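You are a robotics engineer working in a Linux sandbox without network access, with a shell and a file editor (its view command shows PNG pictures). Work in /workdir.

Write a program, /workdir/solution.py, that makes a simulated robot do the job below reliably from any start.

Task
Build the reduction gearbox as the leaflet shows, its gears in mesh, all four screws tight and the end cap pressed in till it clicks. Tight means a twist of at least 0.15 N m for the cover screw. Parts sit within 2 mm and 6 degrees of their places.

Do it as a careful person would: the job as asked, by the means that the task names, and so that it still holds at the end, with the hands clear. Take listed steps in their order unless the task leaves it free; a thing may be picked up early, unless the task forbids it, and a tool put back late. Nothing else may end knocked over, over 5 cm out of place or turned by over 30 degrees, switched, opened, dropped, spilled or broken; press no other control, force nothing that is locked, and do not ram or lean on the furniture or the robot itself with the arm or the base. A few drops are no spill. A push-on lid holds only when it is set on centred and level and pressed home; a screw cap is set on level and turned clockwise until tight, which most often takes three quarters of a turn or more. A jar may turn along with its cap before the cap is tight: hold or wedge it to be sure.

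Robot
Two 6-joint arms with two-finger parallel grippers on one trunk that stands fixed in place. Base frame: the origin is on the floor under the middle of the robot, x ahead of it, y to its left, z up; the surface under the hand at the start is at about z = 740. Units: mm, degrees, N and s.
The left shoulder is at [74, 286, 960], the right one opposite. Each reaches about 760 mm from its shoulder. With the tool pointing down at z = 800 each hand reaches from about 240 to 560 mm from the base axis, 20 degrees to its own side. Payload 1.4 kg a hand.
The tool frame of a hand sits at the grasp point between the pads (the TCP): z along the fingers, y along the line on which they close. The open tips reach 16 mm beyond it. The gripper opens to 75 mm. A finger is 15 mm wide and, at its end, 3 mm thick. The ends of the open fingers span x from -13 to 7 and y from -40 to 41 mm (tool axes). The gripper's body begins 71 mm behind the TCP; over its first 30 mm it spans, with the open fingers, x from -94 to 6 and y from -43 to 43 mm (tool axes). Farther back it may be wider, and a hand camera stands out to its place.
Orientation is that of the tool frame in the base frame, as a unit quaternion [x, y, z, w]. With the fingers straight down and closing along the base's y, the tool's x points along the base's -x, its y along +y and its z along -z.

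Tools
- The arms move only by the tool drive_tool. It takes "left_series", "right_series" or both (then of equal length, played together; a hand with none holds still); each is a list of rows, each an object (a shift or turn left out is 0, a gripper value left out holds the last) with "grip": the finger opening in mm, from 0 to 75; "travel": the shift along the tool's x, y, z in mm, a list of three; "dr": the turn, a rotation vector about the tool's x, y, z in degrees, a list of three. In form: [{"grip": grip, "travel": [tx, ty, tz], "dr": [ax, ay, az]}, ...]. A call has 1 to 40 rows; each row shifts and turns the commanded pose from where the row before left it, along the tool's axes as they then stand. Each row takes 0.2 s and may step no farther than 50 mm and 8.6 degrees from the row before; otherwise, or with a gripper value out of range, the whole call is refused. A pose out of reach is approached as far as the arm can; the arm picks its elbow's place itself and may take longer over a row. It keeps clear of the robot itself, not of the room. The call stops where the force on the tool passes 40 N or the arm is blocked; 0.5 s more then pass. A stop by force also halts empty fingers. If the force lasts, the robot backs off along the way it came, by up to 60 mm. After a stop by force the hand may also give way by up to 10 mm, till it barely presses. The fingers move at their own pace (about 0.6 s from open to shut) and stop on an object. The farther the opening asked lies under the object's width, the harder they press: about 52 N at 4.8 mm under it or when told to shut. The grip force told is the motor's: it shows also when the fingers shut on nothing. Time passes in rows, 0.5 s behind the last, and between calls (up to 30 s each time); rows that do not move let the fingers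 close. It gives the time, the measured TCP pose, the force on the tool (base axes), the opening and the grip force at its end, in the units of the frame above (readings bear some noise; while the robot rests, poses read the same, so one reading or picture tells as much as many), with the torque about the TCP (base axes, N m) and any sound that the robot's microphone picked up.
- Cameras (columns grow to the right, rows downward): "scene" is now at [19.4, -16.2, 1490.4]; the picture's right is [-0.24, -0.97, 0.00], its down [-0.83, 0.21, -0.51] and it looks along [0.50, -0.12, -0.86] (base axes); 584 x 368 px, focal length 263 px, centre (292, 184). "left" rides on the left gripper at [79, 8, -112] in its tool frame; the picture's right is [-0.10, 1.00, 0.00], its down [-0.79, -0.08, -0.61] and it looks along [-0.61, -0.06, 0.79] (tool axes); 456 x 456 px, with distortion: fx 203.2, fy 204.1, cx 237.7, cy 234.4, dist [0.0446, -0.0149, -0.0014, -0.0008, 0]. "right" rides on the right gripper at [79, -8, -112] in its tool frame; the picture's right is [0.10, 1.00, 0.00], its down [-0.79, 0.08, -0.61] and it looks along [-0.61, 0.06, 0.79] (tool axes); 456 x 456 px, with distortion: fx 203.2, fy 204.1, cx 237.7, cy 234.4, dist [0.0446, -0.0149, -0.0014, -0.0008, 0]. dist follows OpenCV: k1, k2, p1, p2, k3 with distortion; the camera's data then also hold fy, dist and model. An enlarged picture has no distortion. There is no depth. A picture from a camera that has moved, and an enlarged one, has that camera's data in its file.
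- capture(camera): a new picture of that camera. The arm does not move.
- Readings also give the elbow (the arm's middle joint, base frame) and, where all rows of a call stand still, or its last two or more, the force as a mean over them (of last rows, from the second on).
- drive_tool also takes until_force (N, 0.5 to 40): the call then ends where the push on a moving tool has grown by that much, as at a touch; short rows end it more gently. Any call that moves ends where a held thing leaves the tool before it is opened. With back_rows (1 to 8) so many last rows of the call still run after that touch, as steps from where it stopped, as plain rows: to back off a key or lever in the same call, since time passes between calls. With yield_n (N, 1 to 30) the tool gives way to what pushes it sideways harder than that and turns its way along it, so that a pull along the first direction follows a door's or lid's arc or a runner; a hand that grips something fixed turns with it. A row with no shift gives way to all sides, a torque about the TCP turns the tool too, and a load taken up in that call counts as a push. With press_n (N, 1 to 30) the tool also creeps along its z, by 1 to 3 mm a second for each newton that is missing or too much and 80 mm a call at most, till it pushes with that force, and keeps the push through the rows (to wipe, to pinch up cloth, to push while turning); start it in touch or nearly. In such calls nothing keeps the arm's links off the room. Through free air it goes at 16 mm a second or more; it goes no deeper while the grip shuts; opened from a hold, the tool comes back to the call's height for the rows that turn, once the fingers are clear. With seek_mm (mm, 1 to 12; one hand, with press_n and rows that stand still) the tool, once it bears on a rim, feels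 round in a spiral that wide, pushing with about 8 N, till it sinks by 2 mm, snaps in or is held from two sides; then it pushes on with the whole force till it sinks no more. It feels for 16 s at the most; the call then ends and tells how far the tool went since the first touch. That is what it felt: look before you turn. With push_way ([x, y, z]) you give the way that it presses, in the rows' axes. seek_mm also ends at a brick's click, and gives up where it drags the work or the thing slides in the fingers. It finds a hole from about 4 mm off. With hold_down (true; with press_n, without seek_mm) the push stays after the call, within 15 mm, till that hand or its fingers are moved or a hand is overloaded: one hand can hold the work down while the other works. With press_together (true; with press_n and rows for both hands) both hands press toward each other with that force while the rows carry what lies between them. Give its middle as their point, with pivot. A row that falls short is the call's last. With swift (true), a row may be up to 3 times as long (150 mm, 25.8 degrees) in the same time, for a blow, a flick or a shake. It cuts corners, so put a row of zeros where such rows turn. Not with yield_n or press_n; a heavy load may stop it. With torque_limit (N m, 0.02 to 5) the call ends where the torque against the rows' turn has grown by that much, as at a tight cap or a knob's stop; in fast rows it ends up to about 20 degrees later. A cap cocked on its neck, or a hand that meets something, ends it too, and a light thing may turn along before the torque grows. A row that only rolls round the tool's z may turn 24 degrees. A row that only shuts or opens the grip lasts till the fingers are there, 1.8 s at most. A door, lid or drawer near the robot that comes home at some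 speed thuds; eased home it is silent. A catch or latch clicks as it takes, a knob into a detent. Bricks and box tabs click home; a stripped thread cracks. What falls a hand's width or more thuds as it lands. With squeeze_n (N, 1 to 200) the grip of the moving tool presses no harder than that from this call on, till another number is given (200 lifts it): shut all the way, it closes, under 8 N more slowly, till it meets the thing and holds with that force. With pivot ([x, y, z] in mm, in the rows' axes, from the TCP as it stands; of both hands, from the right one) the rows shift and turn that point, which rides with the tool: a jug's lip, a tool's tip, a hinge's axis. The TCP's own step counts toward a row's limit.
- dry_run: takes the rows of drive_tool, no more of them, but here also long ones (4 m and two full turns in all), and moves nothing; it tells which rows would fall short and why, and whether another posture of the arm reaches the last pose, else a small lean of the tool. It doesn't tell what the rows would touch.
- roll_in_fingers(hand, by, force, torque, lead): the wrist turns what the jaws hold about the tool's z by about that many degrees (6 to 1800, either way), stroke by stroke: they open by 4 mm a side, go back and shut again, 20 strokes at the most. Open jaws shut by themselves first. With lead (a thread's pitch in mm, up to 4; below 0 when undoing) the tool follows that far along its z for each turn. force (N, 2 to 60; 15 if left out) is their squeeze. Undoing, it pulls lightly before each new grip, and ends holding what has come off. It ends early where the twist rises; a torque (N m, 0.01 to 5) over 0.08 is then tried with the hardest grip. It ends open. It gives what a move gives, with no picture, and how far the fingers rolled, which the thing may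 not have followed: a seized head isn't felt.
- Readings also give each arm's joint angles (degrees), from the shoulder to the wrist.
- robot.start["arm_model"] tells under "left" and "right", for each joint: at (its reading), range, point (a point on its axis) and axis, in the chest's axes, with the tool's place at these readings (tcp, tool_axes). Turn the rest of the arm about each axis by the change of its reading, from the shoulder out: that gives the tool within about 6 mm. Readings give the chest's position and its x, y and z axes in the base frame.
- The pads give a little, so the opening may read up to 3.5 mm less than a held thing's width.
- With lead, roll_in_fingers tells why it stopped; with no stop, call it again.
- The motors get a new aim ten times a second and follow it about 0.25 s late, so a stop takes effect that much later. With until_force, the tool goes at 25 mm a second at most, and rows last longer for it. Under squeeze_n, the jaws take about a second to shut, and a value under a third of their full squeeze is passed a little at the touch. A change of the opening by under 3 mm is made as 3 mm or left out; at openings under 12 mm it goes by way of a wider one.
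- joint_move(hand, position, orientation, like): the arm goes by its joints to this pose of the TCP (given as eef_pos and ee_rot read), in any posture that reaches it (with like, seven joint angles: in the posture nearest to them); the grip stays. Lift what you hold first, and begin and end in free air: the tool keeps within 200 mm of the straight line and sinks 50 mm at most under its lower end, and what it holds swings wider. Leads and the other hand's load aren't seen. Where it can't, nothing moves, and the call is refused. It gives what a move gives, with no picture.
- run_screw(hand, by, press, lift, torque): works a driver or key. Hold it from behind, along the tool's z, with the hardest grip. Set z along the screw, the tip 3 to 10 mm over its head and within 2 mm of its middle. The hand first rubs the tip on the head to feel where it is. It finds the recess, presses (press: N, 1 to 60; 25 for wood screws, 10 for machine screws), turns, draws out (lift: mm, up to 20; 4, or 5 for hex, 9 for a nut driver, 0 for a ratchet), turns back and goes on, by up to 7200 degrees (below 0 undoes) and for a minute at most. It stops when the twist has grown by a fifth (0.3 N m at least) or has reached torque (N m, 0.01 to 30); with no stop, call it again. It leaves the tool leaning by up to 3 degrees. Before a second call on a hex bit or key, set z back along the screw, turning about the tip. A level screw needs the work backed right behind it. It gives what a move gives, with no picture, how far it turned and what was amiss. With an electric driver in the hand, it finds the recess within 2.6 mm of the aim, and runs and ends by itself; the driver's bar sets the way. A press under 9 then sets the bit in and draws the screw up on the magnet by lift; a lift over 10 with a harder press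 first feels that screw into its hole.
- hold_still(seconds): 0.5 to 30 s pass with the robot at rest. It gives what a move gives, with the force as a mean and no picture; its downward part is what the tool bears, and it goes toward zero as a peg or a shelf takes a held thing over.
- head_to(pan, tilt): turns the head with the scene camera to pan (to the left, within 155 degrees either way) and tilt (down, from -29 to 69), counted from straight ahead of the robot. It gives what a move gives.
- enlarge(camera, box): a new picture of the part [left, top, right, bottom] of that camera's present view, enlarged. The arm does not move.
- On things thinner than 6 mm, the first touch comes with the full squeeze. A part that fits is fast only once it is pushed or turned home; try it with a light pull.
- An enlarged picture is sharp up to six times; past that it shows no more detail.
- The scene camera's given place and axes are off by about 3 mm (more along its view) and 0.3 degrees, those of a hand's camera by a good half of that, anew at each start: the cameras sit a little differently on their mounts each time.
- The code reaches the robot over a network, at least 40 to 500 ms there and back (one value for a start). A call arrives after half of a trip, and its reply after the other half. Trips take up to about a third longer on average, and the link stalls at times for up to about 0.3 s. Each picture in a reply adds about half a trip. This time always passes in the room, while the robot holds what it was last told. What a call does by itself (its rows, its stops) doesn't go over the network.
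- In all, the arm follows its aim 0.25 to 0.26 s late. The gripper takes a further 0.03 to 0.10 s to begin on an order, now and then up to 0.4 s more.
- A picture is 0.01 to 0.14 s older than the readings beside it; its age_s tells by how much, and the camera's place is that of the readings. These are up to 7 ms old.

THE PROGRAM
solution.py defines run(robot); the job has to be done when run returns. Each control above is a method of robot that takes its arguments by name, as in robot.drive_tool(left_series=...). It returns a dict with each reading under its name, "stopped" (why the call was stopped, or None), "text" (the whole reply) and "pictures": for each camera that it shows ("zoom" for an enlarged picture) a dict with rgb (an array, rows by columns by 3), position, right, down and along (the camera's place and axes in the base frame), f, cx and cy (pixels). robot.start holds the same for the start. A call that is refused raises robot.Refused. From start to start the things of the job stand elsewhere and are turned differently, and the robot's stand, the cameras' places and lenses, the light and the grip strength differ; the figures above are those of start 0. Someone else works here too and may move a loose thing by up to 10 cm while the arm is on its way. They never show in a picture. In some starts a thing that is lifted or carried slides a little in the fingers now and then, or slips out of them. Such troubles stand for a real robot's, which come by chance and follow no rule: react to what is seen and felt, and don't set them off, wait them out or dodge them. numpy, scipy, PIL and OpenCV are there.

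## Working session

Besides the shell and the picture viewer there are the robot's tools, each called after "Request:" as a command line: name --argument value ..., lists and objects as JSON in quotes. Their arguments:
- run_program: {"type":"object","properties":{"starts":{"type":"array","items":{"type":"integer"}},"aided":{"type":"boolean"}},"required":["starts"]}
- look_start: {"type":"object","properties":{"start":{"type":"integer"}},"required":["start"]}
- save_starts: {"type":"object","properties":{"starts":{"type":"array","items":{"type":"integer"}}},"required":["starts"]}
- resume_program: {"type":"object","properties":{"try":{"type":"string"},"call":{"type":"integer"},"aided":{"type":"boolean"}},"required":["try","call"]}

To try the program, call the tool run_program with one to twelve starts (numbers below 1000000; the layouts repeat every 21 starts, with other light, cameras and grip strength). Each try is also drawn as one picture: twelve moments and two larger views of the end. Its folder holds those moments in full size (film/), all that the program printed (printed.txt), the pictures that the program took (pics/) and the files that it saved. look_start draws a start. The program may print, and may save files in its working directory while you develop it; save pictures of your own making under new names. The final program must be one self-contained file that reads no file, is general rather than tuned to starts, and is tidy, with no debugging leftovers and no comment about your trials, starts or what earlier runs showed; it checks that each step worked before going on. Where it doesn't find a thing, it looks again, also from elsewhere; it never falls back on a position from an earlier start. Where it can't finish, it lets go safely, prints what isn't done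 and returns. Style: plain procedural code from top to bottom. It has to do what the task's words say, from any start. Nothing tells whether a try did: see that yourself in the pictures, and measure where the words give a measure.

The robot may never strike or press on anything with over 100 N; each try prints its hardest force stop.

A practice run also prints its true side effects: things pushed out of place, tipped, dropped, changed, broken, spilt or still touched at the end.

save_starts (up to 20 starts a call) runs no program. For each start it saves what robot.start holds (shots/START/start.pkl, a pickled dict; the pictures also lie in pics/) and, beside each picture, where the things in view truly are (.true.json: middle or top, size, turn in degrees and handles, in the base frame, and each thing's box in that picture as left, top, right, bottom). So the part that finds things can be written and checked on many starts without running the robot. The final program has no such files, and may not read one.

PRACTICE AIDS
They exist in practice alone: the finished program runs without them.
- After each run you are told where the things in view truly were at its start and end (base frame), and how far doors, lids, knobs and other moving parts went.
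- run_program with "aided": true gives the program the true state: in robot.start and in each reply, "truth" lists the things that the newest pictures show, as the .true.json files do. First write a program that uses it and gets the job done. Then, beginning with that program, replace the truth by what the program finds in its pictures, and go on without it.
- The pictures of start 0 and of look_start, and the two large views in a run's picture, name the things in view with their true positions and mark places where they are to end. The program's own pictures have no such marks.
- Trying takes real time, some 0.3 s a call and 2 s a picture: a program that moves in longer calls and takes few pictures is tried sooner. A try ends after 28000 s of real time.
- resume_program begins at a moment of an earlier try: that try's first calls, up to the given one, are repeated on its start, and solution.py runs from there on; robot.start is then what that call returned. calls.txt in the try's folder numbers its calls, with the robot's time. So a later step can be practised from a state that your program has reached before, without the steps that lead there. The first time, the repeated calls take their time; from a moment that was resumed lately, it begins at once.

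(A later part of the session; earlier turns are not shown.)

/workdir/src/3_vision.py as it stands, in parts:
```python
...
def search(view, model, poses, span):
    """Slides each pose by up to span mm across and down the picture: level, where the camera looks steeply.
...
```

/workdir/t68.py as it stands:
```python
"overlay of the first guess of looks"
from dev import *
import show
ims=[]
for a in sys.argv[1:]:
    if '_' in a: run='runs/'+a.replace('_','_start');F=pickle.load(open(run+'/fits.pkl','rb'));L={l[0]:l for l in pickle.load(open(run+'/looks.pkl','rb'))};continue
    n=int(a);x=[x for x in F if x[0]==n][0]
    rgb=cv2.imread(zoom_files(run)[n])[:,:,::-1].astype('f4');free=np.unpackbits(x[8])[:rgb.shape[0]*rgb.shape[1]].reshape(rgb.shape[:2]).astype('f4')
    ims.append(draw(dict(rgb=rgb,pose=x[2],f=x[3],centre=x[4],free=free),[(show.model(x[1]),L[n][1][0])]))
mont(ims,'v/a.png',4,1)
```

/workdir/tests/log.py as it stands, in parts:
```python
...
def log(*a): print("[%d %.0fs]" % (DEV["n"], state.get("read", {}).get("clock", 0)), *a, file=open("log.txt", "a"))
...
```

View /workdir/v/a.png

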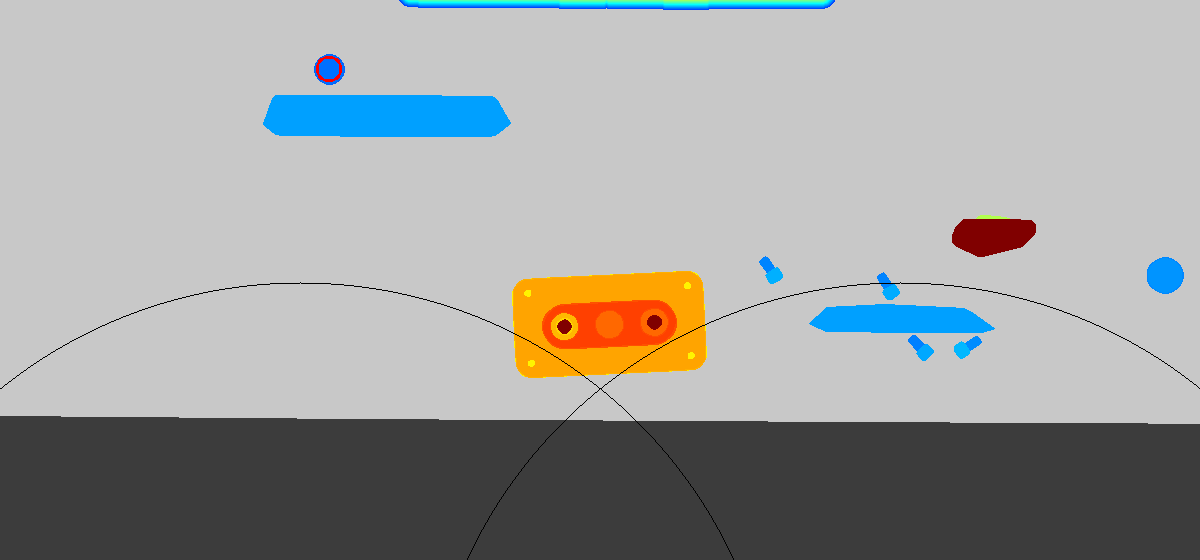

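```bash
cd /workdir && grep -E "SURVEY" runs/047_start152/log.txt | cut -c1-330 | head -8; ls runs/047_start152 runs/047_start152/film; grep -n " plan bearing\|RAKE" runs/047_start152/log.txt | head -20 | cut -c1-200; grep -l "" runs/*/log.txt | awk -F'start' '{split($2,a,"/"); if (a[1]%21==5) print $0}'
```

```text
[10 10s]  SURVEY 18s yaw 136.7 hou[683 -67] cov[ 684 -358] bea[615 335] bea[559 213] bea[442 216] bea[496  49] bea[777 256] bea[410  66] clu[516  73]L4 out[758  87] cap[529 -16] pin[505 280] scr[ 470 -363]L76 scr[ 529 -281]L77 scr[ 470 -314]L79 scr[ 546 -165]L77
[20 46s]  SURVEY 16s yaw 136.8 hou[683 -68] cov[ 687 -360] bea[618 338] bea[562 214] bea[444 218] bea[499  48] bea[782 259] bea[411  65] clu[517  72] out[763  88] cap[532 -17] pin[507 282] scr[ 474 -367]L76 scr[ 533 -285]L77 scr[ 550 -168]L76 scr[ 473 -319]L79
[111 198s]  SURVEY 15s yaw 93.4 hou[492  -7] cov[ 687 -360] bea[618 338] bea[562 214] bea[444 218] bea[782 259] bea[ 451 -183] bea[ 445 -278] clu[ 442 -403] out[763  88] cap[ 546 -564] pin[507 282] scr[ 474 -367]L76 scr[ 534 -285]L79 scr[ 550 -168]L76 scr[ 473 -319]L79
[130 260s]  SURVEY 11s yaw 93.0 hou[496  -9] cov[ 687 -362] bea[623 336] bea[566 213] bea[448 217] bea[786 256] bea[ 453 -184] bea[ 447 -278] clu[ 442 -403] out[766  85] cap[ 545 -565] pin[513 280] scr[ 474 -368]L76 scr[ 551 -170]L77 scr[ 534 -286]L78 scr[ 474 -319]L79
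[332 556s]  SURVEY 12s yaw 93.0 hou[495  -9] cov[ 637 -268] bea[623 336] bea[786 256] bea[ 447 -278] cap[ 545 -565] scr[ 474 -368]L76 scr[ 551 -170]L77 scr[ 534 -286]L78 scr[ 474 -319]L79
[350 591s]  SURVEY 11s yaw 93.0 hou[495  -9] cov[ 629 -268] bea[623 336] bea[786 256] bea[ 447 -278] cap[ 545 -565] scr[ 474 -368]L76 scr[ 551 -170]L77 scr[ 535 -287]L79 scr[ 474 -319]L79
[447 764s]  SURVEY 15s yaw 92.9 hou[498  -8] bea[604 269] bea[786 256] cap[ 545 -565] scr[ 474 -368]L76 scr[ 551 -170]L77 scr[ 535 -287]L79 scr[ 474 -319]L79
[504 882s]  SURVEY 14s yaw 92.9 hou[498  -8] bea[751 271] cap[ 545 -565] scr[ 474 -368]L76 scr[ 551 -170]L77 scr[ 535 -287]L79 scr[ 474 -319]L79
runs/047_start152:
calls.txt
film
film.png
fits.pkl
log.txt
looks.pkl
pics
printed.txt
solution.py
step0.pkl.gz
step1.pkl.gz
step10.pkl.gz
step2.pkl.gz
step3.pkl.gz
step4.pkl.gz
step5.pkl.gz
step6.pkl.gz
step7.pkl.gz
step8.pkl.gz
step9.pkl.gz

runs/047_start152/film:
00_0s.png
01_36s.png
02_104s.png
03_131s.png
04_164s.png
05_213s.png
06_306s.png
07_381s.png
08_476s.png
09_610s.png
10_849s.png
11_981s.png
29:[44 109s]  plan bearing [499.  48. 740.] lean 0 right cost 0.78 final w 28 gap 6 tilts 28 28 0.2s
30:[44 109s]  plan bearing [499.  48. 740.] lean 0 right cost 0.78 final w 28 gap 6 tilts 28 28 0.2s
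41:[60 132s]  plan bearing [411.  65. 740.] lean 0 right cost 0.40 final w 28 gap 6 tilts 20 20 0.3s
42:[60 132s]  plan bearing [411.  65. 740.] lean 0 right cost 0.40 final w 28 gap 6 tilts 20 20 0.3s
85:[130 260s]  plan bearing [ 453. -184.  740.] lean 0 right cost 0.70 final w 28 gap 6 tilts 20 20 0.2s
104:[151 294s]  plan bearing [448. 217. 740.] lean 0 left cost 0.59 final w 28 gap 6 tilts 20 20 0.2s
126:[178 329s]  plan bearing [566. 213. 740.] lean 0 left cost 0.70 final w 28 gap 6 tilts 20 20 0.4s
298:[397 676s]  plan bearing [ 447. -278.  740.] lean 0 right cost 0.70 final w 28 gap 6 tilts 20 20 0.3s
328:[434 740s]  plan bearing [623. 336. 740.] lean 0 left cost 0.78 final w 28 gap 6 tilts 28 28 0.2s
335:[447 764s]  plan bearing [604. 269. 740.] lean 0 left cost 0.78 final w 28 gap 6 tilts 28 28 0.2s
366:[487 854s]  plan bearing [786. 256. 740.] lean 0 left cost inf final w 28 gap 6 tilts 0 0 0.3s
367:[487 854s]  RAKE plan [786. 256. 740.] cost 10.29 left [-39.  22.   0.] tilt 55
368:[487 854s]  RAKE bearing
375:[497 875s]  RAKED [-31.9  17.3   0. ]
376:[497 875s]  plan bearing [754. 274. 740.] lean 1 left cost inf final w 28 gap 6 tilts 0 0 0.3s
377:[497 875s]  RAKE plan [754. 274. 740.] cost inf
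380:[504 882s]  plan bearing [751. 271. 740.] lean 0 left cost inf final w 28 gap 6 tilts 0 0 0.3s
381:[504 882s]  RAKE plan [751. 271. 740.] cost inf
384:[510 882s]  plan bearing [751. 271. 740.] lean 0 left cost inf final w 28 gap 6 tilts 0 0 0.2s
385:[510 882s]  RAKE plan [751. 271. 740.] cost inf
runs/032_start89/log.txt
runs/033_start110/log.txt
runs/034_start110/log.txt
runs/047_start152/log.txt
```

View /workdir/runs/047_start152/film/11_981s.png

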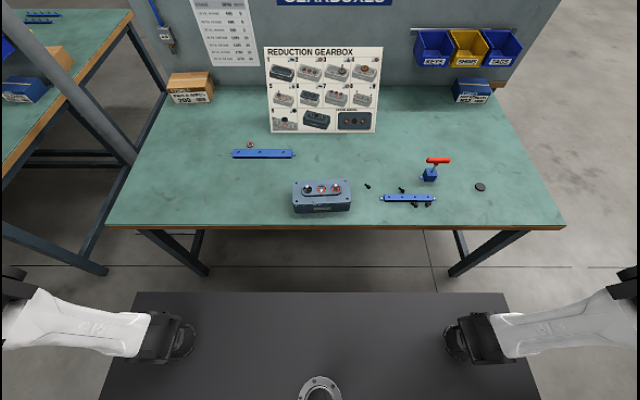

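```bash
cd /workdir && grep -E "SURVEY|RAKE|END" runs/034_start110/log.txt | cut -c1-330 | head -12;  grep -E "plan bearing" runs/034_start110/log.txt | cut -c1-200 | tail -4; sed -n 366,376p runs/047_start152/log.txt | cut -c1-200
```

```text
[10 10s]  SURVEY 11s yaw 136.5 hou[683 -74] cov[ 687 -366] bea[621 334] bea[564 210] bea[445 214] bea[500  44] bea[786 254] bea[413  61] clu[519  68] out[767  83] cap[534 -22] pin[509 278] scr[ 476 -375]L77 scr[ 475 -325]L78 scr[ 535 -291]L77 scr[ 552 -174]L77
[20 42s]  SURVEY 15s yaw 136.6 hou[685 -74] cov[ 687 -366] bea[620 332] bea[564 209] bea[446 212] bea[500  43] bea[784 253] bea[413  60] clu[519  67] out[765  82] cap[533 -22] pin[509 276] scr[ 475 -373]L76 scr[ 551 -174]L77 scr[ 534 -290]L77 scr[ 474 -324]L78
[107 196s]  SURVEY 13s yaw 92.4 hou[469 -17] cov[ 687 -366] bea[620 332] bea[564 209] bea[446 212] bea[784 253] bea[ 439 -387] bea[ 448 -284] clu[ 480 -544] out[765  82] cap[ 453 -192] pin[509 276] scr[ 475 -373]L76 scr[ 551 -174]L77 scr[ 534 -290]L77 scr[ 474 -324]L78
[126 261s]  SURVEY 11s yaw 91.7 hou[472 -15] cov[ 686 -366] bea[626 333] bea[568 210] bea[450 214] bea[789 251] bea[ 437 -385] bea[ 448 -282] clu[ 477 -542] out[768  81] cap[ 453 -190] pin[515 278] scr[ 473 -371]L76 scr[ 551 -173]L77 scr[ 533 -289]L77 scr[ 473 -322]L79
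[329 584s]  SURVEY 10s yaw 91.8 hou[471 -15] cov[ 677 -353] bea[626 333] bea[789 251] bea[ 437 -385] cap[ 453 -190] scr[ 473 -371]L76 scr[ 551 -173]L77 scr[ 473 -322]L79 scr[ 533 -289]L78
[432 788s]  RAKE plan [789. 251. 740.] cost 10.29 left [-39.  39.   0.] tilt 55
[432 788s]  RAKE bearing
[448 816s]  SURVEY 14s yaw 91.6 hou[473 -15] bea[750 286] cap[ 453 -190] scr[ 473 -371]L76 scr[ 551 -173]L77 scr[ 473 -322]L78 scr[ 533 -289]L77
[749 1468s]  RAKE plan [ 544. -284.  743.] cost 8.11 right [20.  0.  0.] tilt 15
[902 1832s] END built 15 troubles 1
[396 712s]  plan bearing [626. 333. 740.] lean 0 left cost 0.78 final w 28 gap 6 tilts 28 28 0.2s
[432 788s]  plan bearing [789. 251. 740.] lean 0 left cost inf final w 28 gap 6 tilts 0 0 0.2s
[448 816s]  plan bearing [750. 286. 740.] lean 0 left cost 6.20 stage [479. 300. 740.] lean 0 w 28 gap 6 tilts 49 49 0.6s
[465 859s]  plan bearing [479. 300. 740.] lean 0 left cost 0.70 final w 28 gap 6 tilts 20 20 0.2s
[487 854s]  plan bearing [786. 256. 740.] lean 0 left cost inf final w 28 gap 6 tilts 0 0 0.3s
[487 854s]  RAKE plan [786. 256. 740.] cost 10.29 left [-39.  22.   0.] tilt 55
[487 854s]  RAKE bearing
[489 863s]    look l bearing q 1.00 [ 3.4 -1.5 -1.   0.4 -0.   0. ]
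[491 865s]    look l bearing q 0.99 [ 0.1 -0.3  0.4  0.2 -0.  -0. ]
[493 866s]    look l bearing q 0.96 [ 0.4  0.1 -0.4  0.   0.   0. ]
[494 868s]    strain [-0. -0. -2.  0.  0.  0.] at [777.6 253.2 759.4] aim-here [ 1.3 -0.1 -2.6] 0.3 F [2.4, 0.3, -0.1] open 0.0
[494 868s]    strain [-0. -0. -2.  0.  0.  0.] at [777.6 253.2 759.4] aim-here [-37.7  22.4  -2.6] 0.3 F [2.4, 0.3, -0.1] open 0.0
[497 875s]    look l bearing q 1.00 [-16.3   7.9   0.6   0.1  -0.1  -0. ]
[497 875s]  RAKED [-31.9  17.3   0. ]
[497 875s]  plan bearing [754. 274. 740.] lean 1 left cost inf final w 28 gap 6 tilts 0 0 0.3s
```

```bash
cd /workdir && for f in runs/04[27]_start*/log.txt runs/034_start*/log.txt; do awk -v f=$f '/STEP/{s=$6" "$5} /STEP [456] /{printf "\n%s %s: ", substr(f,6,12), $NF; on=1; next} /STEP/{on=0} on&&/sink/{gsub(/[][]/," "); printf "| %s %s %.1f,%.1f,%.1f ", $4,$5=="ok"?"":"BLK",$6,$7,$8} on&&/WIGGLE/{printf "W "} on&&/TROUBLE/{printf "TROUBLE "}' $f; done | cut -c1-230
```

```text
042_start126 output: | 8  -0.1,-0.4,8.9 | 3  -0.1,-0.3,1.8 | -1  0.9,0.9,-0.3 
042_start126 cluster: TROUBLE TROUBLE TROUBLE TROUBLE TROUBLE TROUBLE TROUBLE TROUBLE TROUBLE 
042_start127 output: | 8  -0.5,-0.7,10.0 | 3  0.3,-0.2,3.2 | -1  0.2,0.6,-0.7 
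042_start127 cluster: | 8  1.1,-0.3,8.8 W | 3  0.3,0.0,1.2 | -1  0.3,0.8,0.2 
042_start127 pinion: | 8  0.3,-0.1,10.5 | 3  1.2,-0.8,4.4 | -1  1.1,-0.4,-0.8 
042_start130 output: | 8  0.9,-0.2,5.6 | 3  0.9,0.1,3.5 | -1  0.6,-0.5,0.4 
042_start130 cluster: W | 8  0.9,1.3,8.0 W | 3  4.6,-0.5,6.8 W | -1 BLK -3.9,-0.4,12.2 | 8  0.4,0.0,9.5 | 3  2.6,-1.1,5.1 | -1  2.0,-1.0,-0.1 
042_start130 pinion: | 8  1.4,0.0,8.5 | 3  0.6,-0.9,3.0 | -1  -0.4,0.8,-0.3 
042_start133 output: | 8  -1.1,-0.1,9.8 | 3  0.2,0.9,3.1 | -1  0.7,0.2,0.7 
042_start133 cluster: W | 8  -0.1,-0.5,8.6 W | 3  1.2,0.7,7.1 W | -1 BLK -0.3,0.6,14.7 | 8  -1.7,-0.2,10.0 | 3  -0.0,0.5,2.6 | -1  0.5,-0.7,0.5 
042_start133 pinion: W | 8  3.8,-0.3,10.8 | 3  -0.1,-0.1,4.7 | -1  0.4,0.7,0.9 
042_start135 output: | 8  0.8,0.9,10.2 | 3  0.5,0.2,2.4 | -1  0.3,-0.3,-1.0 
042_start135 cluster: | 8  -0.4,-0.3,9.4 | 3  0.6,0.2,3.3 | -1  0.4,0.0,-0.0 
042_start135 pinion: | 8  -0.5,0.1,9.7 | 3  0.3,-0.4,3.0 | -1  -0.3,-0.1,-0.0 
042_start137 output: | 8  0.6,-0.8,8.2 | 3  -0.1,0.2,3.7 | -1  -0.8,-0.2,-0.1 
042_start137 cluster: | 8  -0.3,-0.4,8.2 | 3  0.3,0.7,1.3 | -1  0.6,0.4,-0.3 
042_start137 pinion: | 8  -0.8,-1.0,10.0 | 3  0.6,-0.2,5.0 | -1  0.9,0.2,-0.5 
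042_start139 output: | 8  0.7,-0.9,6.7 | 3  0.3,-1.0,2.8 | -1  0.4,-0.6,0.1 
042_start139 cluster: | 8  1.3,-1.3,7.8 | 3  0.2,0.5,4.4 | -1  -0.0,-0.6,-0.2 
042_start139 pinion: | 8  1.1,0.5,10.0 | 3  0.6,-1.1,4.9 | -1  0.3,-0.1,-0.7 
042_start140 output: | 8  1.2,-0.6,9.8 | 3  -0.2,0.2,2.5 | -1  0.1,-0.4,-0.6 
042_start140 cluster: | 8  0.3,-0.9,9.4 | 3  -0.2,1.5,2.9 | -1  1.3,0.5,-0.3 
042_start140 pinion: | 8  0.5,-0.5,10.2 | 3  0.1,-0.2,2.6 | -1  0.6,-0.3,-0.5 
042_start141 output: | 8  -0.3,0.1,8.7 | 3  0.6,0.5,2.0 | -1  0.6,-0.5,0.1 
042_start141 cluster: | 8  -0.2,0.7,8.9 | 3  1.3,0.1,3.5 | -1  1.0,0.6,-0.2 
042_start141 pinion: | 8  -0.2,0.6,9.9 | 3  -0.6,-0.8,2.4 | -1  -0.0,-1.1,-0.0 
042_start144 output: | 8  -0.2,0.4,7.8 | 3  0.5,0.7,2.5 | -1  0.5,-0.3,0.7 
042_start144 cluster: | 8  1.6,-0.7,10.0 W | 3  6.8,-0.5,6.8 W | -1 BLK -0.3,-0.1,14.9 | 8  2.3,-0.3,10.6 W | 3  8.9,-0.6,7.1 W | -1 BLK 1.6,0.6,14.9 | 8  0.9,-0.2,8.6 | 3  2.0,-0.1,5.5 | -1  4.0,0.9,0.3 
042_start144 pinion: W | 8  4.8,0.8,9.4 W | 3  3.9,0.8,5.5 W | -1 BLK -5.2,-1.3,13.9 | 8  1.9,1.7,9.8 | 3  7.3,1.3,5.2 W | -1 BLK -4.4,-1.0,12.2 | 8  2.4,0.8,9.6 W | 3  2.7,-0.7,5.9 W | -1 BLK -1.5,-1.3,11.7 | 8  0.9,0.5,9.6 | 3  
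042_start146 output: | 8  -0.5,-0.1,7.8 | 3  0.8,0.2,1.5 | -1  0.9,-0.0,0.9 
042_start146 cluster: | 8  0.0,-0.3,9.7 | 3  -0.2,-0.4,2.6 | -1  0.4,0.0,-0.3 
042_start146 pinion: | 8  1.4,0.2,8.4 | 3  1.3,0.5,3.3 | -1  0.9,0.4,-0.5 
047_start147 output: | 8  0.6,-1.2,9.5 | 3  -0.1,-0.3,2.1 | -1  0.1,-0.2,0.3 
047_start147 cluster: | 8  0.8,0.7,9.2 | 3  1.4,0.1,3.5 | -1  1.0,-0.0,0.4 
047_start147 pinion: | 8  1.6,0.0,9.5 | 3  0.8,-0.3,2.9 | -1  0.6,0.7,-0.0 
047_start149 output: | 8  0.4,-0.4,8.0 | 3  1.2,-0.6,2.7 | -1  1.1,-0.7,0.1 
047_start149 cluster: W | 8  2.6,-1.9,7.9 W | 3 BLK -0.2,0.5,16.8 | 8  1.1,1.1,10.7 W | 3  5.7,2.5,6.8 W | -1 BLK -5.1,-2.3,12.1 | 8  -0.5,0.0,9.6 | 3  1.7,-0.1,4.0 | -1  1.1,1.2,0.1 
047_start149 pinion: | 8  -0.2,-0.7,9.8 | 3  0.4,0.4,4.9 | -1  -0.1,0.8,-0.7 
047_start150 output: | 8  -0.7,-0.2,9.0 | 3  0.7,-0.5,5.3 | -1  0.4,0.0,-0.2 
047_start150 cluster: | 8  0.9,0.8,10.0 | 3  0.3,-0.7,3.4 | -1  0.6,-0.6,-0.8 
047_start150 pinion: | 8  0.5,-0.2,10.5 | 3  0.5,-0.7,3.8 | -1  0.4,0.9,-0.5 
047_start152 output: | 8  1.0,-0.7,10.6 | 3  0.4,0.5,3.1 | -1  0.7,0.8,-0.4 
047_start152 cluster: | 8  0.0,0.1,10.0 W | 3  -0.6,-0.7,7.2 W | -1  1.6,-0.3,-1.7 
047_start152 pinion: | 8  0.1,0.5,9.3 | 3  0.5,-0.3,2.5 | -1  0.3,0.5,0.7 
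047_start153 output: | 8  0.0,-0.6,10.4 | 3  0.3,-0.3,2.9 | -1  0.4,-0.8,-0.4 
047_start153 cluster: | 8  1.0,0.3,9.7 | 3  0.3,1.1,2.9 | -1  0.8,0.8,-0.4 
047_start153 pinion: | 8  -0.1,0.2,7.0 | 3  0.5,0.6,4.0 | -1  0.6,0.4,0.1 
047_start155 output: | 8  -0.0,0.3,8.4 | 3  -0.6,-0.3,3.2 | -1  0.3,-0.1,-0.6 
047_start155 cluster: TROUBLE TROUBLE TROUBLE TROUBLE TROUBLE TROUBLE TROUBLE TROUBLE TROUBLE TROUBLE TROUBLE TROUBLE 
047_start157 output: | 8  -1.1,-1.3,7.8 | 3  0.4,-1.1,3.7 | -1  -0.1,-0.1,-0.4 
047_start157 cluster: | 8  1.0,-0.3,10.6 W | 3  7.4,-1.8,5.9 W | -1  11.2,-2.4,2.5 TROUBLE TROUBLE TROUBLE TROUBLE TROUBLE TROUBLE TROUBLE TROUBLE TROUBLE 
047_start159 output: | 8  1.5,0.2,9.0 | 3  0.7,-0.4,3.5 | -1  0.1,0.4,0.5 
047_start159 cluster: | 8  1.1,-1.2,9.4 W | 3  6.2,2.0,6.9 W | -1 BLK -4.8,-0.0,11.5 | 8  0.3,-0.2,9.2 | 3  0.2,1.1,2.2 | -1  1.0,0.1,0.4 
047_start159 pinion: | 8  0.8,0.0,10.1 | 3  1.1,0.6,3.2 | -1  1.4,-0.9,-0.2 
047_start162 output: | 8  -0.6,0.3,8.8 | 3  0.7,-0.1,3.3 | -1  0.7,-0.3,0.0 
047_start162 cluster: | 8  0.3,0.3,8.8 | 3  0.8,-0.2,3.0 | -1  1.3,1.0,-0.3 
047_start162 pinion: | 8  0.5,-0.3,8.7 | 3  0.3,-0.5,2.1 | -1  0.2,0.8,-0.5 
047_start163 output: | 8  0.7,-0.1,8.4 | 3  0.9,0.7,3.3 | -1  1.4,0.3,0.5 
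047_start163 cluster: W | 8  1.7,-2.2,9.4 | 3  0.6,-1.5,4.8 | -1  0.4,0.3,-0.4 
047_start163 pinion: W | 8  2.1,-0.7,9.7 W | 3  2.1,-0.7,6.2 W | -1 BLK -2.3,-0.1,14.1 | 8  -2.5,0.8,7.4 W | 3  -1.5,-0.6,6.4 W | -1  15.3,-0.4,0.0 TROUBLE | 8  1.6,0.8,9.4 | 3  0.7,0.5,1.9 | -1  0.5,0.3,-0.0 
047_start164 output: TROUBLE TROUBLE TROUBLE TROUBLE TROUBLE TROUBLE TROUBLE TROUBLE TROUBLE TROUBLE TROUBLE TROUBLE TROUBLE | 8  -0.4,0.4,8.2 | 3  -1.2,-0.2,1.1 | -1  -0.3,0.1,0.6 
047_start164 cluster: | 8  1.9,1.9,9.1 W | 3  1.2,1.7,6.8 W | -1 BLK -2.7,-0.9,11.9 | 8  0.8,1.7,9.0 | 3  -0.4,-0.6,2.3 | -1  -0.2,-0.6,1.1 
047_start164 pinion: | 8  -1.0,0.7,9.6 | 3  0.6,0.7,1.1 | -1  0.5,-0.1,0.4 
047_start166 output: | 8  0.1,-0.9,7.3 | 3  -0.3,-0.5,2.9 | -1  -0.2,0.2,0.5 
047_start166 cluster: | 8  0.2,0.4,5.9 | 3  -0.1,0.4,1.7 | -1  -0.4,0.3,1.0 
047_start166 pinion: W | 8  -0.1,-0.7,7.5 | 3  0.5,0.5,5.3 | -1  0.2,0.4,-0.4 
034_start101 output: | 8  -0.1,-0.1,10.2 | 3  0.3,0.7,4.3 | -1  -0.1,0.9,-0.4 
034_start101 cluster: | 8  0.7,0.4,10.3 | 3  -0.5,0.2,4.1 | -1  -0.7,0.6,-0.4 
034_start101 pinion: | 8  1.2,0.2,10.0 | 3  -2.3,2.0,5.2 W | -1 BLK 1.9,-1.8,15.0 | 8  0.8,0.5,8.1 | 3  -0.3,-0.4,2.8 | -1  -0.4,0.3,-0.5 
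034_start104 output: W | 8  -0.9,0.3,7.1 W | 3 BLK 1.3,-1.9,19.4 | 8  -0.9,0.6,7.7 | 3  -0.1,-0.1,3.8 | -1  0.5,-0.0,0.5 
034_start104 cluster: | 8  0.6,0.5,9.4 | 3  -0.3,-0.2,2.4 | -1  0.1,-0.3,0.0 
034_start104 pinion: | 8  -1.1,0.3,8.2 | 3  2.4,2.2,3.3 | -1  2.7,1.1,0.2 
034_start106 output: | 8  0.1,0.4,9.6 | 3  0.5,0.1,3.4 | -1  0.3,-0.4,-0.5 
034_start106 cluster: | 8  0.6,-1.2,8.0 | 3  -0.3,0.5,2.9 | -1  -0.3,-0.0,-0.5 
034_start106 pinion: | 8  1.3,-0.5,10.4 | 3  -0.1,0.5,2.3 | -1  0.5,0.1,-0.3 
034_start107 output: TROUBLE | 8  0.6,0.2,9.0 | 3  0.1,-0.4,3.9 | -1  0.1,-0.2,-0.1 
034_start107 cluster: | 8  0.4,0.6,9.1 | 3  0.4,-0.0,2.6 | -1  0.6,1.4,0.1 
034_start107 pinion: W | 8  4.7,-1.4,10.3 W | 3 BLK -0.9,0.9,15.1 | 8  2.7,-1.6,10.4 W | 3  6.2,-3.5,6.4 W | -1 BLK -4.9,1.8,12.1 W | 8  3.5,-0.9,9.8 W | 3 BLK 0.4,0.6,15.4 | 8  -0.4,-0.9,6.6 W | 3  2.0,0.3,2.5 | -1  1.6,-0.4,-0.5
034_start109 output: | 8  -1.3,-0.4,8.8 | 3  1.2,-0.5,4.1 | -1  0.7,0.6,-1.5 
034_start109 cluster: | 8  1.6,-0.2,8.7 | 3  0.9,0.3,2.4 | -1  0.6,-1.1,0.6 
034_start109 pinion: | 8  -0.2,1.3,9.9 | 3  0.6,-0.6,2.5 | -1  0.4,-0.3,-0.3 
034_start110 output: | 8  -0.0,0.3,8.9 | 3  -0.2,0.6,3.5 | -1  0.1,-0.3,0.2 
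034_start110 cluster: | 8  1.2,0.4,8.6 | 3  0.2,0.5,3.3 | -1  0.0,-0.2,0.3 
034_start110 pinion: | 8  0.5,-0.9,9.9 | 3  1.0,0.3,4.5 | -1  1.1,0.3,-1.1 
034_start111 output: | 8  -0.4,-0.9,9.1 | 3  1.4,-0.3,4.3 | -1  0.9,-0.0,-0.6 
034_start111 cluster: | 8  -0.9,-0.2,8.2 | 3  0.6,0.7,3.9 | -1  1.1,0.5,-0.4 
034_start111 pinion: | 8  0.0,0.4,8.2 | 3  0.6,0.7,3.0 | -1  0.3,0.5,0.1 
034_start113 output: | 8  0.3,-0.0,9.7 | 3  0.1,0.5,2.5 | -1  0.3,-0.6,-0.4 
034_start113 cluster: TROUBLE TROUBLE TROUBLE | 8  2.2,-1.3,9.9 | 3  2.1,-1.2,3.5 | -1  1.3,-1.1,0.3 
034_start113 pinion: W | 8  -0.1,0.6,9.9 | 3  -0.1,-0.1,2.0 | -1  1.1,0.1,0.8 
034_start114 output: | 8  0.5,-1.0,10.4 | 3  0.3,0.1,2.3 | -1  0.4,-0.1,0.2 
034_start114 cluster: W | 8  1.9,0.9,9.7 W | 3  5.0,1.1,6.9 W | -1 BLK -5.1,-1.5,13.0 | 8  1.2,-0.6,9.0 | 3  2.9,1.8,4.2 | -1  2.9,0.9,1.6 
034_start114 pinion: W | 8  4.1,0.7,9.9 W | 3  2.5,1.8,6.2 W | -1 BLK -4.6,-1.2,13.6 | 8  -0.0,-0.1,9.4 | 3  0.6,0.3,3.5 | -1  0.5,0.2,-1.1 
034_start115 output: | 8  1.0,0.3,10.4 | 3  0.6,-0.5,3.2 | -1  0.0,-0.2,-0.8 
034_start115 cluster: | 8  0.9,-1.2,9.4 W | 3  5.3,-1.6,6.3 W | -1  11.0,-2.2,1.0 
034_start115 pinion: | 8  4.0,-0.4,8.5 W | 3  2.1,1.1,6.1 W | -1 BLK -3.0,1.2,14.0 | 8  -0.2,-1.1,8.3 | 3  -0.7,0.6,4.3 | -1  -0.1,0.1,-0.4 
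034_start116 output: | 8  2.8,0.3,7.3 W | 3  1.6,-1.1,6.2 W | -1 BLK -3.0,0.4,15.2 | 8  0.1,0.4,8.5 | 3  -0.8,0.4,3.9 | -1  -0.9,-0.6,-0.4 
034_start116 cluster: TROUBLE TROUBLE TROUBLE TROUBLE TROUBLE TROUBLE TROUBLE TROUBLE TROUBLE TROUBLE TROUBLE TROUBLE TROUBLE TROUBLE TROUBLE TROUBLE TROUBLE 
034_start117 output: | 8  -0.2,1.6,9.2 | 3  0.4,-0.7,2.8 | -1  -0.0,-0.3,1.1 
034_start117 cluster: | 8  1.3,0.9,7.8 | 3  0.4,0.2,4.7 | -1  0.5,-0.2,-0.1 
034_start117 pinion: | 8  0.4,-0.7,9.5 | 3  0.9,-1.0,1.8 | -1  1.2,0.5,0.2 
```

```bash
cd /workdir && grep -E "SURVEY" runs/047_start155/log.txt | cut -c1-300 | head -5; grep -n -A24 "STEP 5" runs/047_start155/log.txt | cut -c1-220; echo; grep -A40 "STEP 4" runs/047_start164/log.txt | cut -c1-220
```

```text
[10 10s]  SURVEY 13s yaw 140.6 hou[447  19] cov[ 579 -270] bea[668 398] bea[612  29] bea[501 211] bea[541 258] bea[398 209] bea[447 181] clu[707 273] out[456 303] cap[ 527 -130] pin[505 187]L87 scr[ 453 -120]L77 scr[ 402 -236] scr[ 334 -280]L78 scr[ 502 -417]L79
[30 75s]  SURVEY 12s yaw 141.1 hou[430  31] cov[ 566 -257] bea[597  43] bea[651 415] bea[525 273] bea[484 224] bea[381 222] bea[431 194] clu[691 289] out[439 317] cap[ 512 -117] pin[490 201]L91 scr[ 439 -108]L77 scr[ 389 -225] scr[ 321 -270]L77 scr[ 490 -404]L79
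[134 204s]  SURVEY 14s yaw 141.1 hou[430  31] cov[ 566 -257] bea[651 415] bea[525 273] bea[484 224] cap[ 512 -117] pin[488 201]L68 scr[ 439 -108]L77 scr[ 389 -225] scr[ 321 -270]L77 scr[ 490 -404]L79
[151 246s]  SURVEY 11s yaw 141.1 hou[430  31] cov[ 566 -257] bea[651 415] bea[525 273] bea[484 224] cap[ 512 -117] pin[494 204]L65 scr[ 439 -108]L77 scr[ 389 -225] scr[ 321 -270]L77 scr[ 490 -404]L79
[168 297s]  SURVEY 11s yaw 141.1 hou[430  31] cov[ 566 -257] bea[651 415] bea[525 273] bea[484 224] cap[ 512 -117] pin[493 204]L65 scr[ 439 -108]L77 scr[ 389 -225] scr[ 321 -270]L77 scr[ 490 -404]L79
96:[125 192s] ==== STEP 5 cluster
97-[125 192s]  plan cluster [691. 288. 740.] lean 1 left cost 2.03 final w 17.1 gap 6 tilts 36 35 0.3s
98-[125 192s]  PICK cluster left
99-[127 198s]    look l cluster q 0.26 None
100-[127 198s] TROUBLE the cluster isn't where it was < ['locate', 'pick', 'fetch', 'install', 'f', 'persist']
101-[134 204s]  SURVEY 14s yaw 141.1 hou[430  31] cov[ 566 -257] bea[651 415] bea[525 273] bea[484 224] cap[ 512 -117] pin[488 201]L68 scr[ 439 -108]L77 scr[ 389 -225] scr[ 321 -270]L77 scr[ 490 -404]L79
102-[134 204s]  SCAN gearbox cluster
103-[136 225s]    look l gearbox q 0.74 [-0.1 -0.6 -2.3  0.8 -0.2 -0.2]
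104-[137 225s]    look l cluster q 0.20 None
105-[138 225s]    look l cluster q 0.27 None
106-[138 225s] TROUBLE the cluster isn't seen in its seat < ['inspect', 'search_gearbox', 'install', 'f', 'persist', 'run']
107-[138 225s]  scanned []
108-[138 225s]  SCAN cluster
109-[142 233s]  scanned [array([678., 298., 740.])]
110-[142 233s]  plan cluster [678. 298. 740.] lean 4 left cost 2.08 final w 17.1 gap 6 tilts 33 35 0.3s
111-[142 233s]  PICK cluster left
112-[144 239s]    look l cluster q 0.09 None
113-[144 239s] TROUBLE the cluster isn't where it was < ['locate', 'pick', 'fetch', 'install', 'f', 'persist']
114-[151 246s]  SURVEY 11s yaw 141.1 hou[430  31] cov[ 566 -257] bea[651 415] bea[525 273] bea[484 224] cap[ 512 -117] pin[494 204]L65 scr[ 439 -108]L77 scr[ 389 -225] scr[ 321 -270]L77 scr[ 490 -404]L79
115-[151 246s]  SCAN gearbox cluster
116-[153 264s]    look l gearbox q 0.74 [-0.3 -1.  -2.3  0.6 -0.2 -0.2]
117-[154 264s]    look l cluster q 0.19 None
118-[155 264s]    look l cluster q 0.32 None
119-[155 264s] TROUBLE the cluster isn't seen in its seat < ['inspect', 'search_gearbox', 'install', 'f', 'persist', 'run']
120-[155 264s]  scanned []

[168 327s] ==== STEP 4 output
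[168 327s]  plan output [ 354. -571.  740.] lean 17 right cost 0.27 final w 11.6 gap 6 tilts -4 10 0.4s
[168 327s]  PICK output right
[171 338s]    look r output q 0.52 [  16.8    4.9    5.4   32.6    7.7 -115.4]
[171 338s]   REPLAN
[171 338s]  plan output [ 344. -586.  740.] lean 16 right cost 0.21 final w 11.6 gap 6 tilts 16 0 0.4s
[171 338s]  PICK output right
[173 346s]    look r output q 0.41 [-0.4  0.3 -0.6 -0.3  0.4  0. ]
[175 353s]    look r output q 0.32 None
[176 353s]    look r output q 0.35 None
[176 353s] TROUBLE the output isn't where it was < ['locate', 'pick', 'fetch', 'install', 'f', 'persist']
[183 359s]  SURVEY 15s yaw 89.1 hou[429 -49] cov[ 652 -209] bea[705 161] bea[ 450 -310] bea[ 363 -356] clu[671 -51] out[ 342 -585]L90 cap[ 353 -307] pin[421 250] scr[ 388 -546]L77 scr[ 359 -178]L77 scr[ 436 -257]L77 scr[
[183 359s]  plan output [ 349. -546.  771.] lean 90 right cost 5.16 stage [ 510. -208.  740.] lean 0 w 11.6 gap 6 tilts -26 64 9.6s
[183 359s]  PICK output right
[185 388s]    look r output q 0.51 [ 30.7   5.   32.2  69.3 -56.3 -46.9]
[185 388s]   REPLAN
[185 388s]  plan output [ 348. -578.  733.] lean 22 right cost 0.58 final w 11.6 gap 6 tilts 9 -12 0.5s
[185 388s]  PICK output right
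[187 400s]    look r output q 0.30 None
[187 400s] TROUBLE the output isn't where it was < ['locate', 'pick', 'fetch', 'install', 'f', 'persist']
[194 410s]  SURVEY 19s yaw 89.1 hou[429 -50] cov[ 652 -209] bea[705 161] bea[ 450 -310] bea[ 363 -356] clu[671 -51] cap[ 353 -307] pin[ 345 -567]L86 scr[ 388 -546]L77 scr[ 436 -257]L77 scr[ 359 -178]L77 scr[ 355 -556]L79
[194 410s]  SCAN gearbox output
[196 436s]    look r gearbox q 0.90 [-0.4 -0.3  0.4  0.5 -0.1  0.3]
[197 436s]    look r output q 0.21 None
[198 436s]    look r output q 0.33 None
[198 436s] TROUBLE the output isn't seen in its seat < ['inspect', 'search_gearbox', 'install', 'f', 'persist', 'run']
[199 436s]    look r gearbox q 0.87 [ 0.   0.6  0.4  0.6 -0.  -0.1]
[200 436s]    look r output q 0.16 None
[201 436s]    look r output q 0.33 None
[201 436s] TROUBLE the output isn't seen in its seat < ['inspect', 'search_gearbox', 'install', 'f', 'persist', 'run']
[201 436s]  scanned []
[201 436s]  SCAN output
[227 499s]  scanned []
[227 499s] TROUBLE no output is found < ['require', 'install', 'f', 'persist', 'run', 'run']
[234 503s]  SURVEY 12s yaw 89.1 hou[429 -49] cov[ 652 -209] bea[705 161] bea[ 450 -310] bea[ 363 -356] clu[671 -51] out[ 346 -581]L12 cap[ 353 -307] pin[421 250] scr[ 388 -546]L77 scr[ 359 -178]L77 scr[ 436 -257]L77 scr[
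[234 503s]  plan output [ 351. -574.  740.] lean 12 right cost 0.20 final w 11.6 gap 6 tilts 1 10 0.4s
[234 503s]  PICK output right
[236 520s]    look r output q 0.27 None
[236 520s] TROUBLE the output isn't where it was < ['locate', 'pick', 'fetch', 'install', 'f', 'persist']
[243 524s]  SURVEY 14s yaw 89.1 hou[429 -49] cov[ 652 -209] bea[705 161] bea[ 450 -310] bea[ 363 -356] clu[671 -51] cap[ 352 -307] pin[421 250] scr[ 388 -546]L77 scr[ 435 -257]L78 scr[ 359 -178]L77 scr[ 589 -412]L79
[243 524s]  SCAN gearbox output
```

```bash
cd /workdir && python - <<'E'
import re,glob,collections
rows=collections.defaultdict(list)
for f in sorted(glob.glob('runs/04[27]_start*/log.txt')+glob.glob('runs/034_start*/log.txt')):
    w=False
    for l in open(f):
        m=re.search(r'STEP (\d+) (\w+)',l)
        if m: kind=m[2]+('F' if int(m[1])<4 else '')
        if 'WIGGLE' in l: w=True
        m=re.search(r'sink (\S+) (\w+) \[(.*?)\]',l)
        if m:
            x,y,z=map(float,m[3].split());h=float(m[1])
            if m[2]=='ok' and kind not in('output','cluster','pinion') and ((x*x+y*y)**.5>3 or z-h>2.7): print(f[5:17],kind,h,'W' if w else '',x,y,z)
            w=False
E
```

```text
034_start101 bearingF 4.5 W 3.8 0.06 6.34
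034_start110 cover -1.0 W -1.37 -2.14 2.38
034_start111 bearingF 4.5 W 1.53 -0.33 7.46
034_start113 cover -1.0 W 0.15 1.39 3.04
034_start115 cover -1.0 W -1.37 -1.98 2.76
034_start117 cover -1.0 W 3.06 1.04 2.49
042_start127 cover -1.0 W 1.19 0.9 1.96
042_start133 cover -1.0 W -0.92 -1.28 1.97
042_start137 cover -1.0 W 0.15 -0.66 2.67
042_start144 cover -1.0 W 0.07 -1.23 2.72
047_start150 cover -1.0 W -0.33 -1.48 2.46
047_start152 cover -1.0 W 0.02 -1.73 1.89
047_start153 screw 12.0 W 1.13 -3.13 15.34
047_start159 cover -1.0 W -1.01 1.81 1.94
047_start166 cover -1.0 W 0.93 -0.45 2.37
```

```bash
cd /workdir && grep -E "offsets" runs/047_start155/log.txt | cut -c1-200; grep -E "look . (bearing|output)" runs/047_start155/log.txt | head -30 | cut -c1-120; for f in runs/047_start*/log.txt; do echo $f $(grep SURVEY $f | head -2 | grep -o "hou\[[^]]*\]") $(grep offsets $f | grep "offsets left" | tail -1 | grep -o "left \[[^]]*\]") $(grep offsets $f | grep "offsets right" | tail -1 | grep -o "right \[[^]]*\]"); done; python show.py 047_155 127 144 c2 k1
```

```text
[14 31s]    offsets left [-0.3  0.7 -0.   2.  -0.2  0.7] misses [0.7]
[16 36s]    offsets left [-0.8  0.5  0.7  3.5 -0.2 -1.8] misses [0.6 0.8]
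[18 40s]    offsets left [-0.9  1.3 -0.3  4.  -0.2 -2.1] misses [1.7 1.3 2.5]
[20 44s]    offsets left [-0.8  1.1  0.2  3.7 -0.1 -1.8] misses [2.2 1.2 2.5 1.1]
[24 59s]    offsets right [ 0.5 -0.   1.2  1.3  0.3 -0.2] misses [2.3 1.2 2.4 1.1 0.2]
[26 65s]    offsets right [ 0.2  0.3  0.8  1.8 -0.2 -0.6] misses [2.3 1.4 2.6 1.3 1.9 1.1]
[28 69s]    offsets right [ 0.2  0.2  0.9  1.8 -0.1 -0.5] misses [2.3 1.4 2.5 1.3 1.7 1.6 0.4]
[30 75s]    offsets right [ 0.2  0.3  0.9  1.7 -0.3 -0.5] misses [2.3 1.5 2.6 1.4 2.1 1.4 0.5 0.7]
[33 101s]    look l bearing q 0.99 [-3.1  2.6 -4.   0.5  0.3 -0. ]
[35 102s]    look l bearing q 0.97 [-0.6 -0.6 -0.   0.1  0.2  0. ]
[39 108s]    look l bearing q 0.90 [-0.1 -0.  -0.1  0.1  0.  -0. ]
[55 120s]    look l bearing q 0.98 [-0.   2.4 -4.8  1.1  0.1  0. ]
[57 124s]    look l bearing q 1.00 [ 1.5 -0.4 -3.9  0.2  0.1 -0. ]
[59 126s]    look l bearing q 0.98 [ 0.6  0.2  0.8 -0.  -0.  -0. ]
[63 131s]    look l bearing q 0.92 [-0.8  0.5 -0.9  0.2  0.2 -0. ]
[77 143s]    look l bearing q 1.00 [ 0.1  0.1 -3.9  0.5 -0.   0. ]
[79 147s]    look l bearing q 1.00 [-4.3  1.3 -4.1  0.1  0.3  0. ]
[81 148s]    look l bearing q 0.97 [-0.9 -0.2  0.1  0.1  0.3 -0. ]
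[83 150s]    look l bearing q 0.98 [ 0.3  0.   0.5 -0.1  0.  -0. ]
[87 155s]    look l bearing q 0.94 [-0.3  0.1 -0.2 -0.1  0.2  0. ]
[97 163s]    look l bearing q 1.00 [ 0.1  0.6 -1.1  0.1 -1.5  0. ]
[99 168s]    look l output q 0.92 [-5.9  3.3 -5.6  0.4  1.4 -0. ]
[101 169s]    look l output q 0.91 [-0.1  0.6 -0.5 -0.  -0.   0. ]
[105 175s]    look l output q 0.93 [-0.4 -0.6  0.4 -0.4 -0.1 -0. ]
[125 192s]    look l output q 0.92 [ 0.2  0.3  1.4  0.1 -0.9  0. ]
runs/047_start147/log.txt hou[469 -61] hou[483 -66] left [ 0.6 0.2 -0.1 -3.9 0.7 -1. ] right [-0.8 -0.6 0.8 -3.2 -0.1 0.6]
runs/047_start149/log.txt hou[495 11] hou[499 9] left [-0.7 0. 0.6 0.5 0.1 0. ] right [ 0.9 0.1 0.1 -1. 0.8 -2. ]
runs/047_start150/log.txt hou[467 -66] hou[467 -66] left [-0.3 0.2 0.4 0.5 1.3 -3.4] right [ 0.5 0. -0.1 -1.3 -1.3 -1.4]
runs/047_start152/log.txt hou[683 -67] hou[683 -68] left [ 0.5 -0.2 0.7 -1.7 0.5 0.4] right [ 0.2 -0. 0.2 -0.2 2.2 0.6]
runs/047_start153/log.txt hou[ 535 -202] hou[ 520 -200] left [-0.4 0.7 0.2 2.6 0.1 -1. ] right [-0.5 0.4 0.4 2. -0.9 1.1]
runs/047_start155/log.txt hou[447 19] hou[430 31] left [-0.8 1.1 0.2 3.7 -0.1 -1.8] right [ 0.2 0.3 0.9 1.7 -0.3 -0.5]
runs/047_start157/log.txt hou[492 -9] hou[485 -21] left [ 2. -0.1 0.4 -0.3 3.2 3.3] right [-0.2 2.1 -1.5 3.4 2.6 -3. ]
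runs/047_start159/log.txt hou[ 434 -292] hou[ 436 -290] left [ 0. 0.6 -0.1 0.2 1.2 -0.7] right [ 0.4 -0.4 0.6 -1.8 0.6 -1.2]
runs/047_start162/log.txt hou[ 490 -133] hou[ 496 -124] left [ 0.1 0.3 0.2 0.1 2.8 -2.7] right [ 1.6 0.3 -0.5 -1.5 1.8 2.9]
runs/047_start163/log.txt hou[592 45] hou[586 47] left [-1.2 0.2 0.6 1.3 0.7 -2.2] right [ 1.5 0. -0.1 -2.1 -0.2 -1.5]
runs/047_start164/log.txt hou[ 524 -182] hou[ 530 -182] left [-1.6 0.6 0.2 1.9 -1.4 1.6] right [ 0.7 -0.4 0.7 -1.8 -0.9 -4.4]
runs/047_start166/log.txt hou[ 535 -139] hou[ 535 -139] left [ 0. 0.2 0.3 0.7 -0.7 1.8] right [-1.2 0.6 0.7 4.2 1.6 0.4]
```

```bash
cd /workdir && python t68.py 047_155 127 144 047_164 171 173 175 185 187 236
```

```text
(no output)
```

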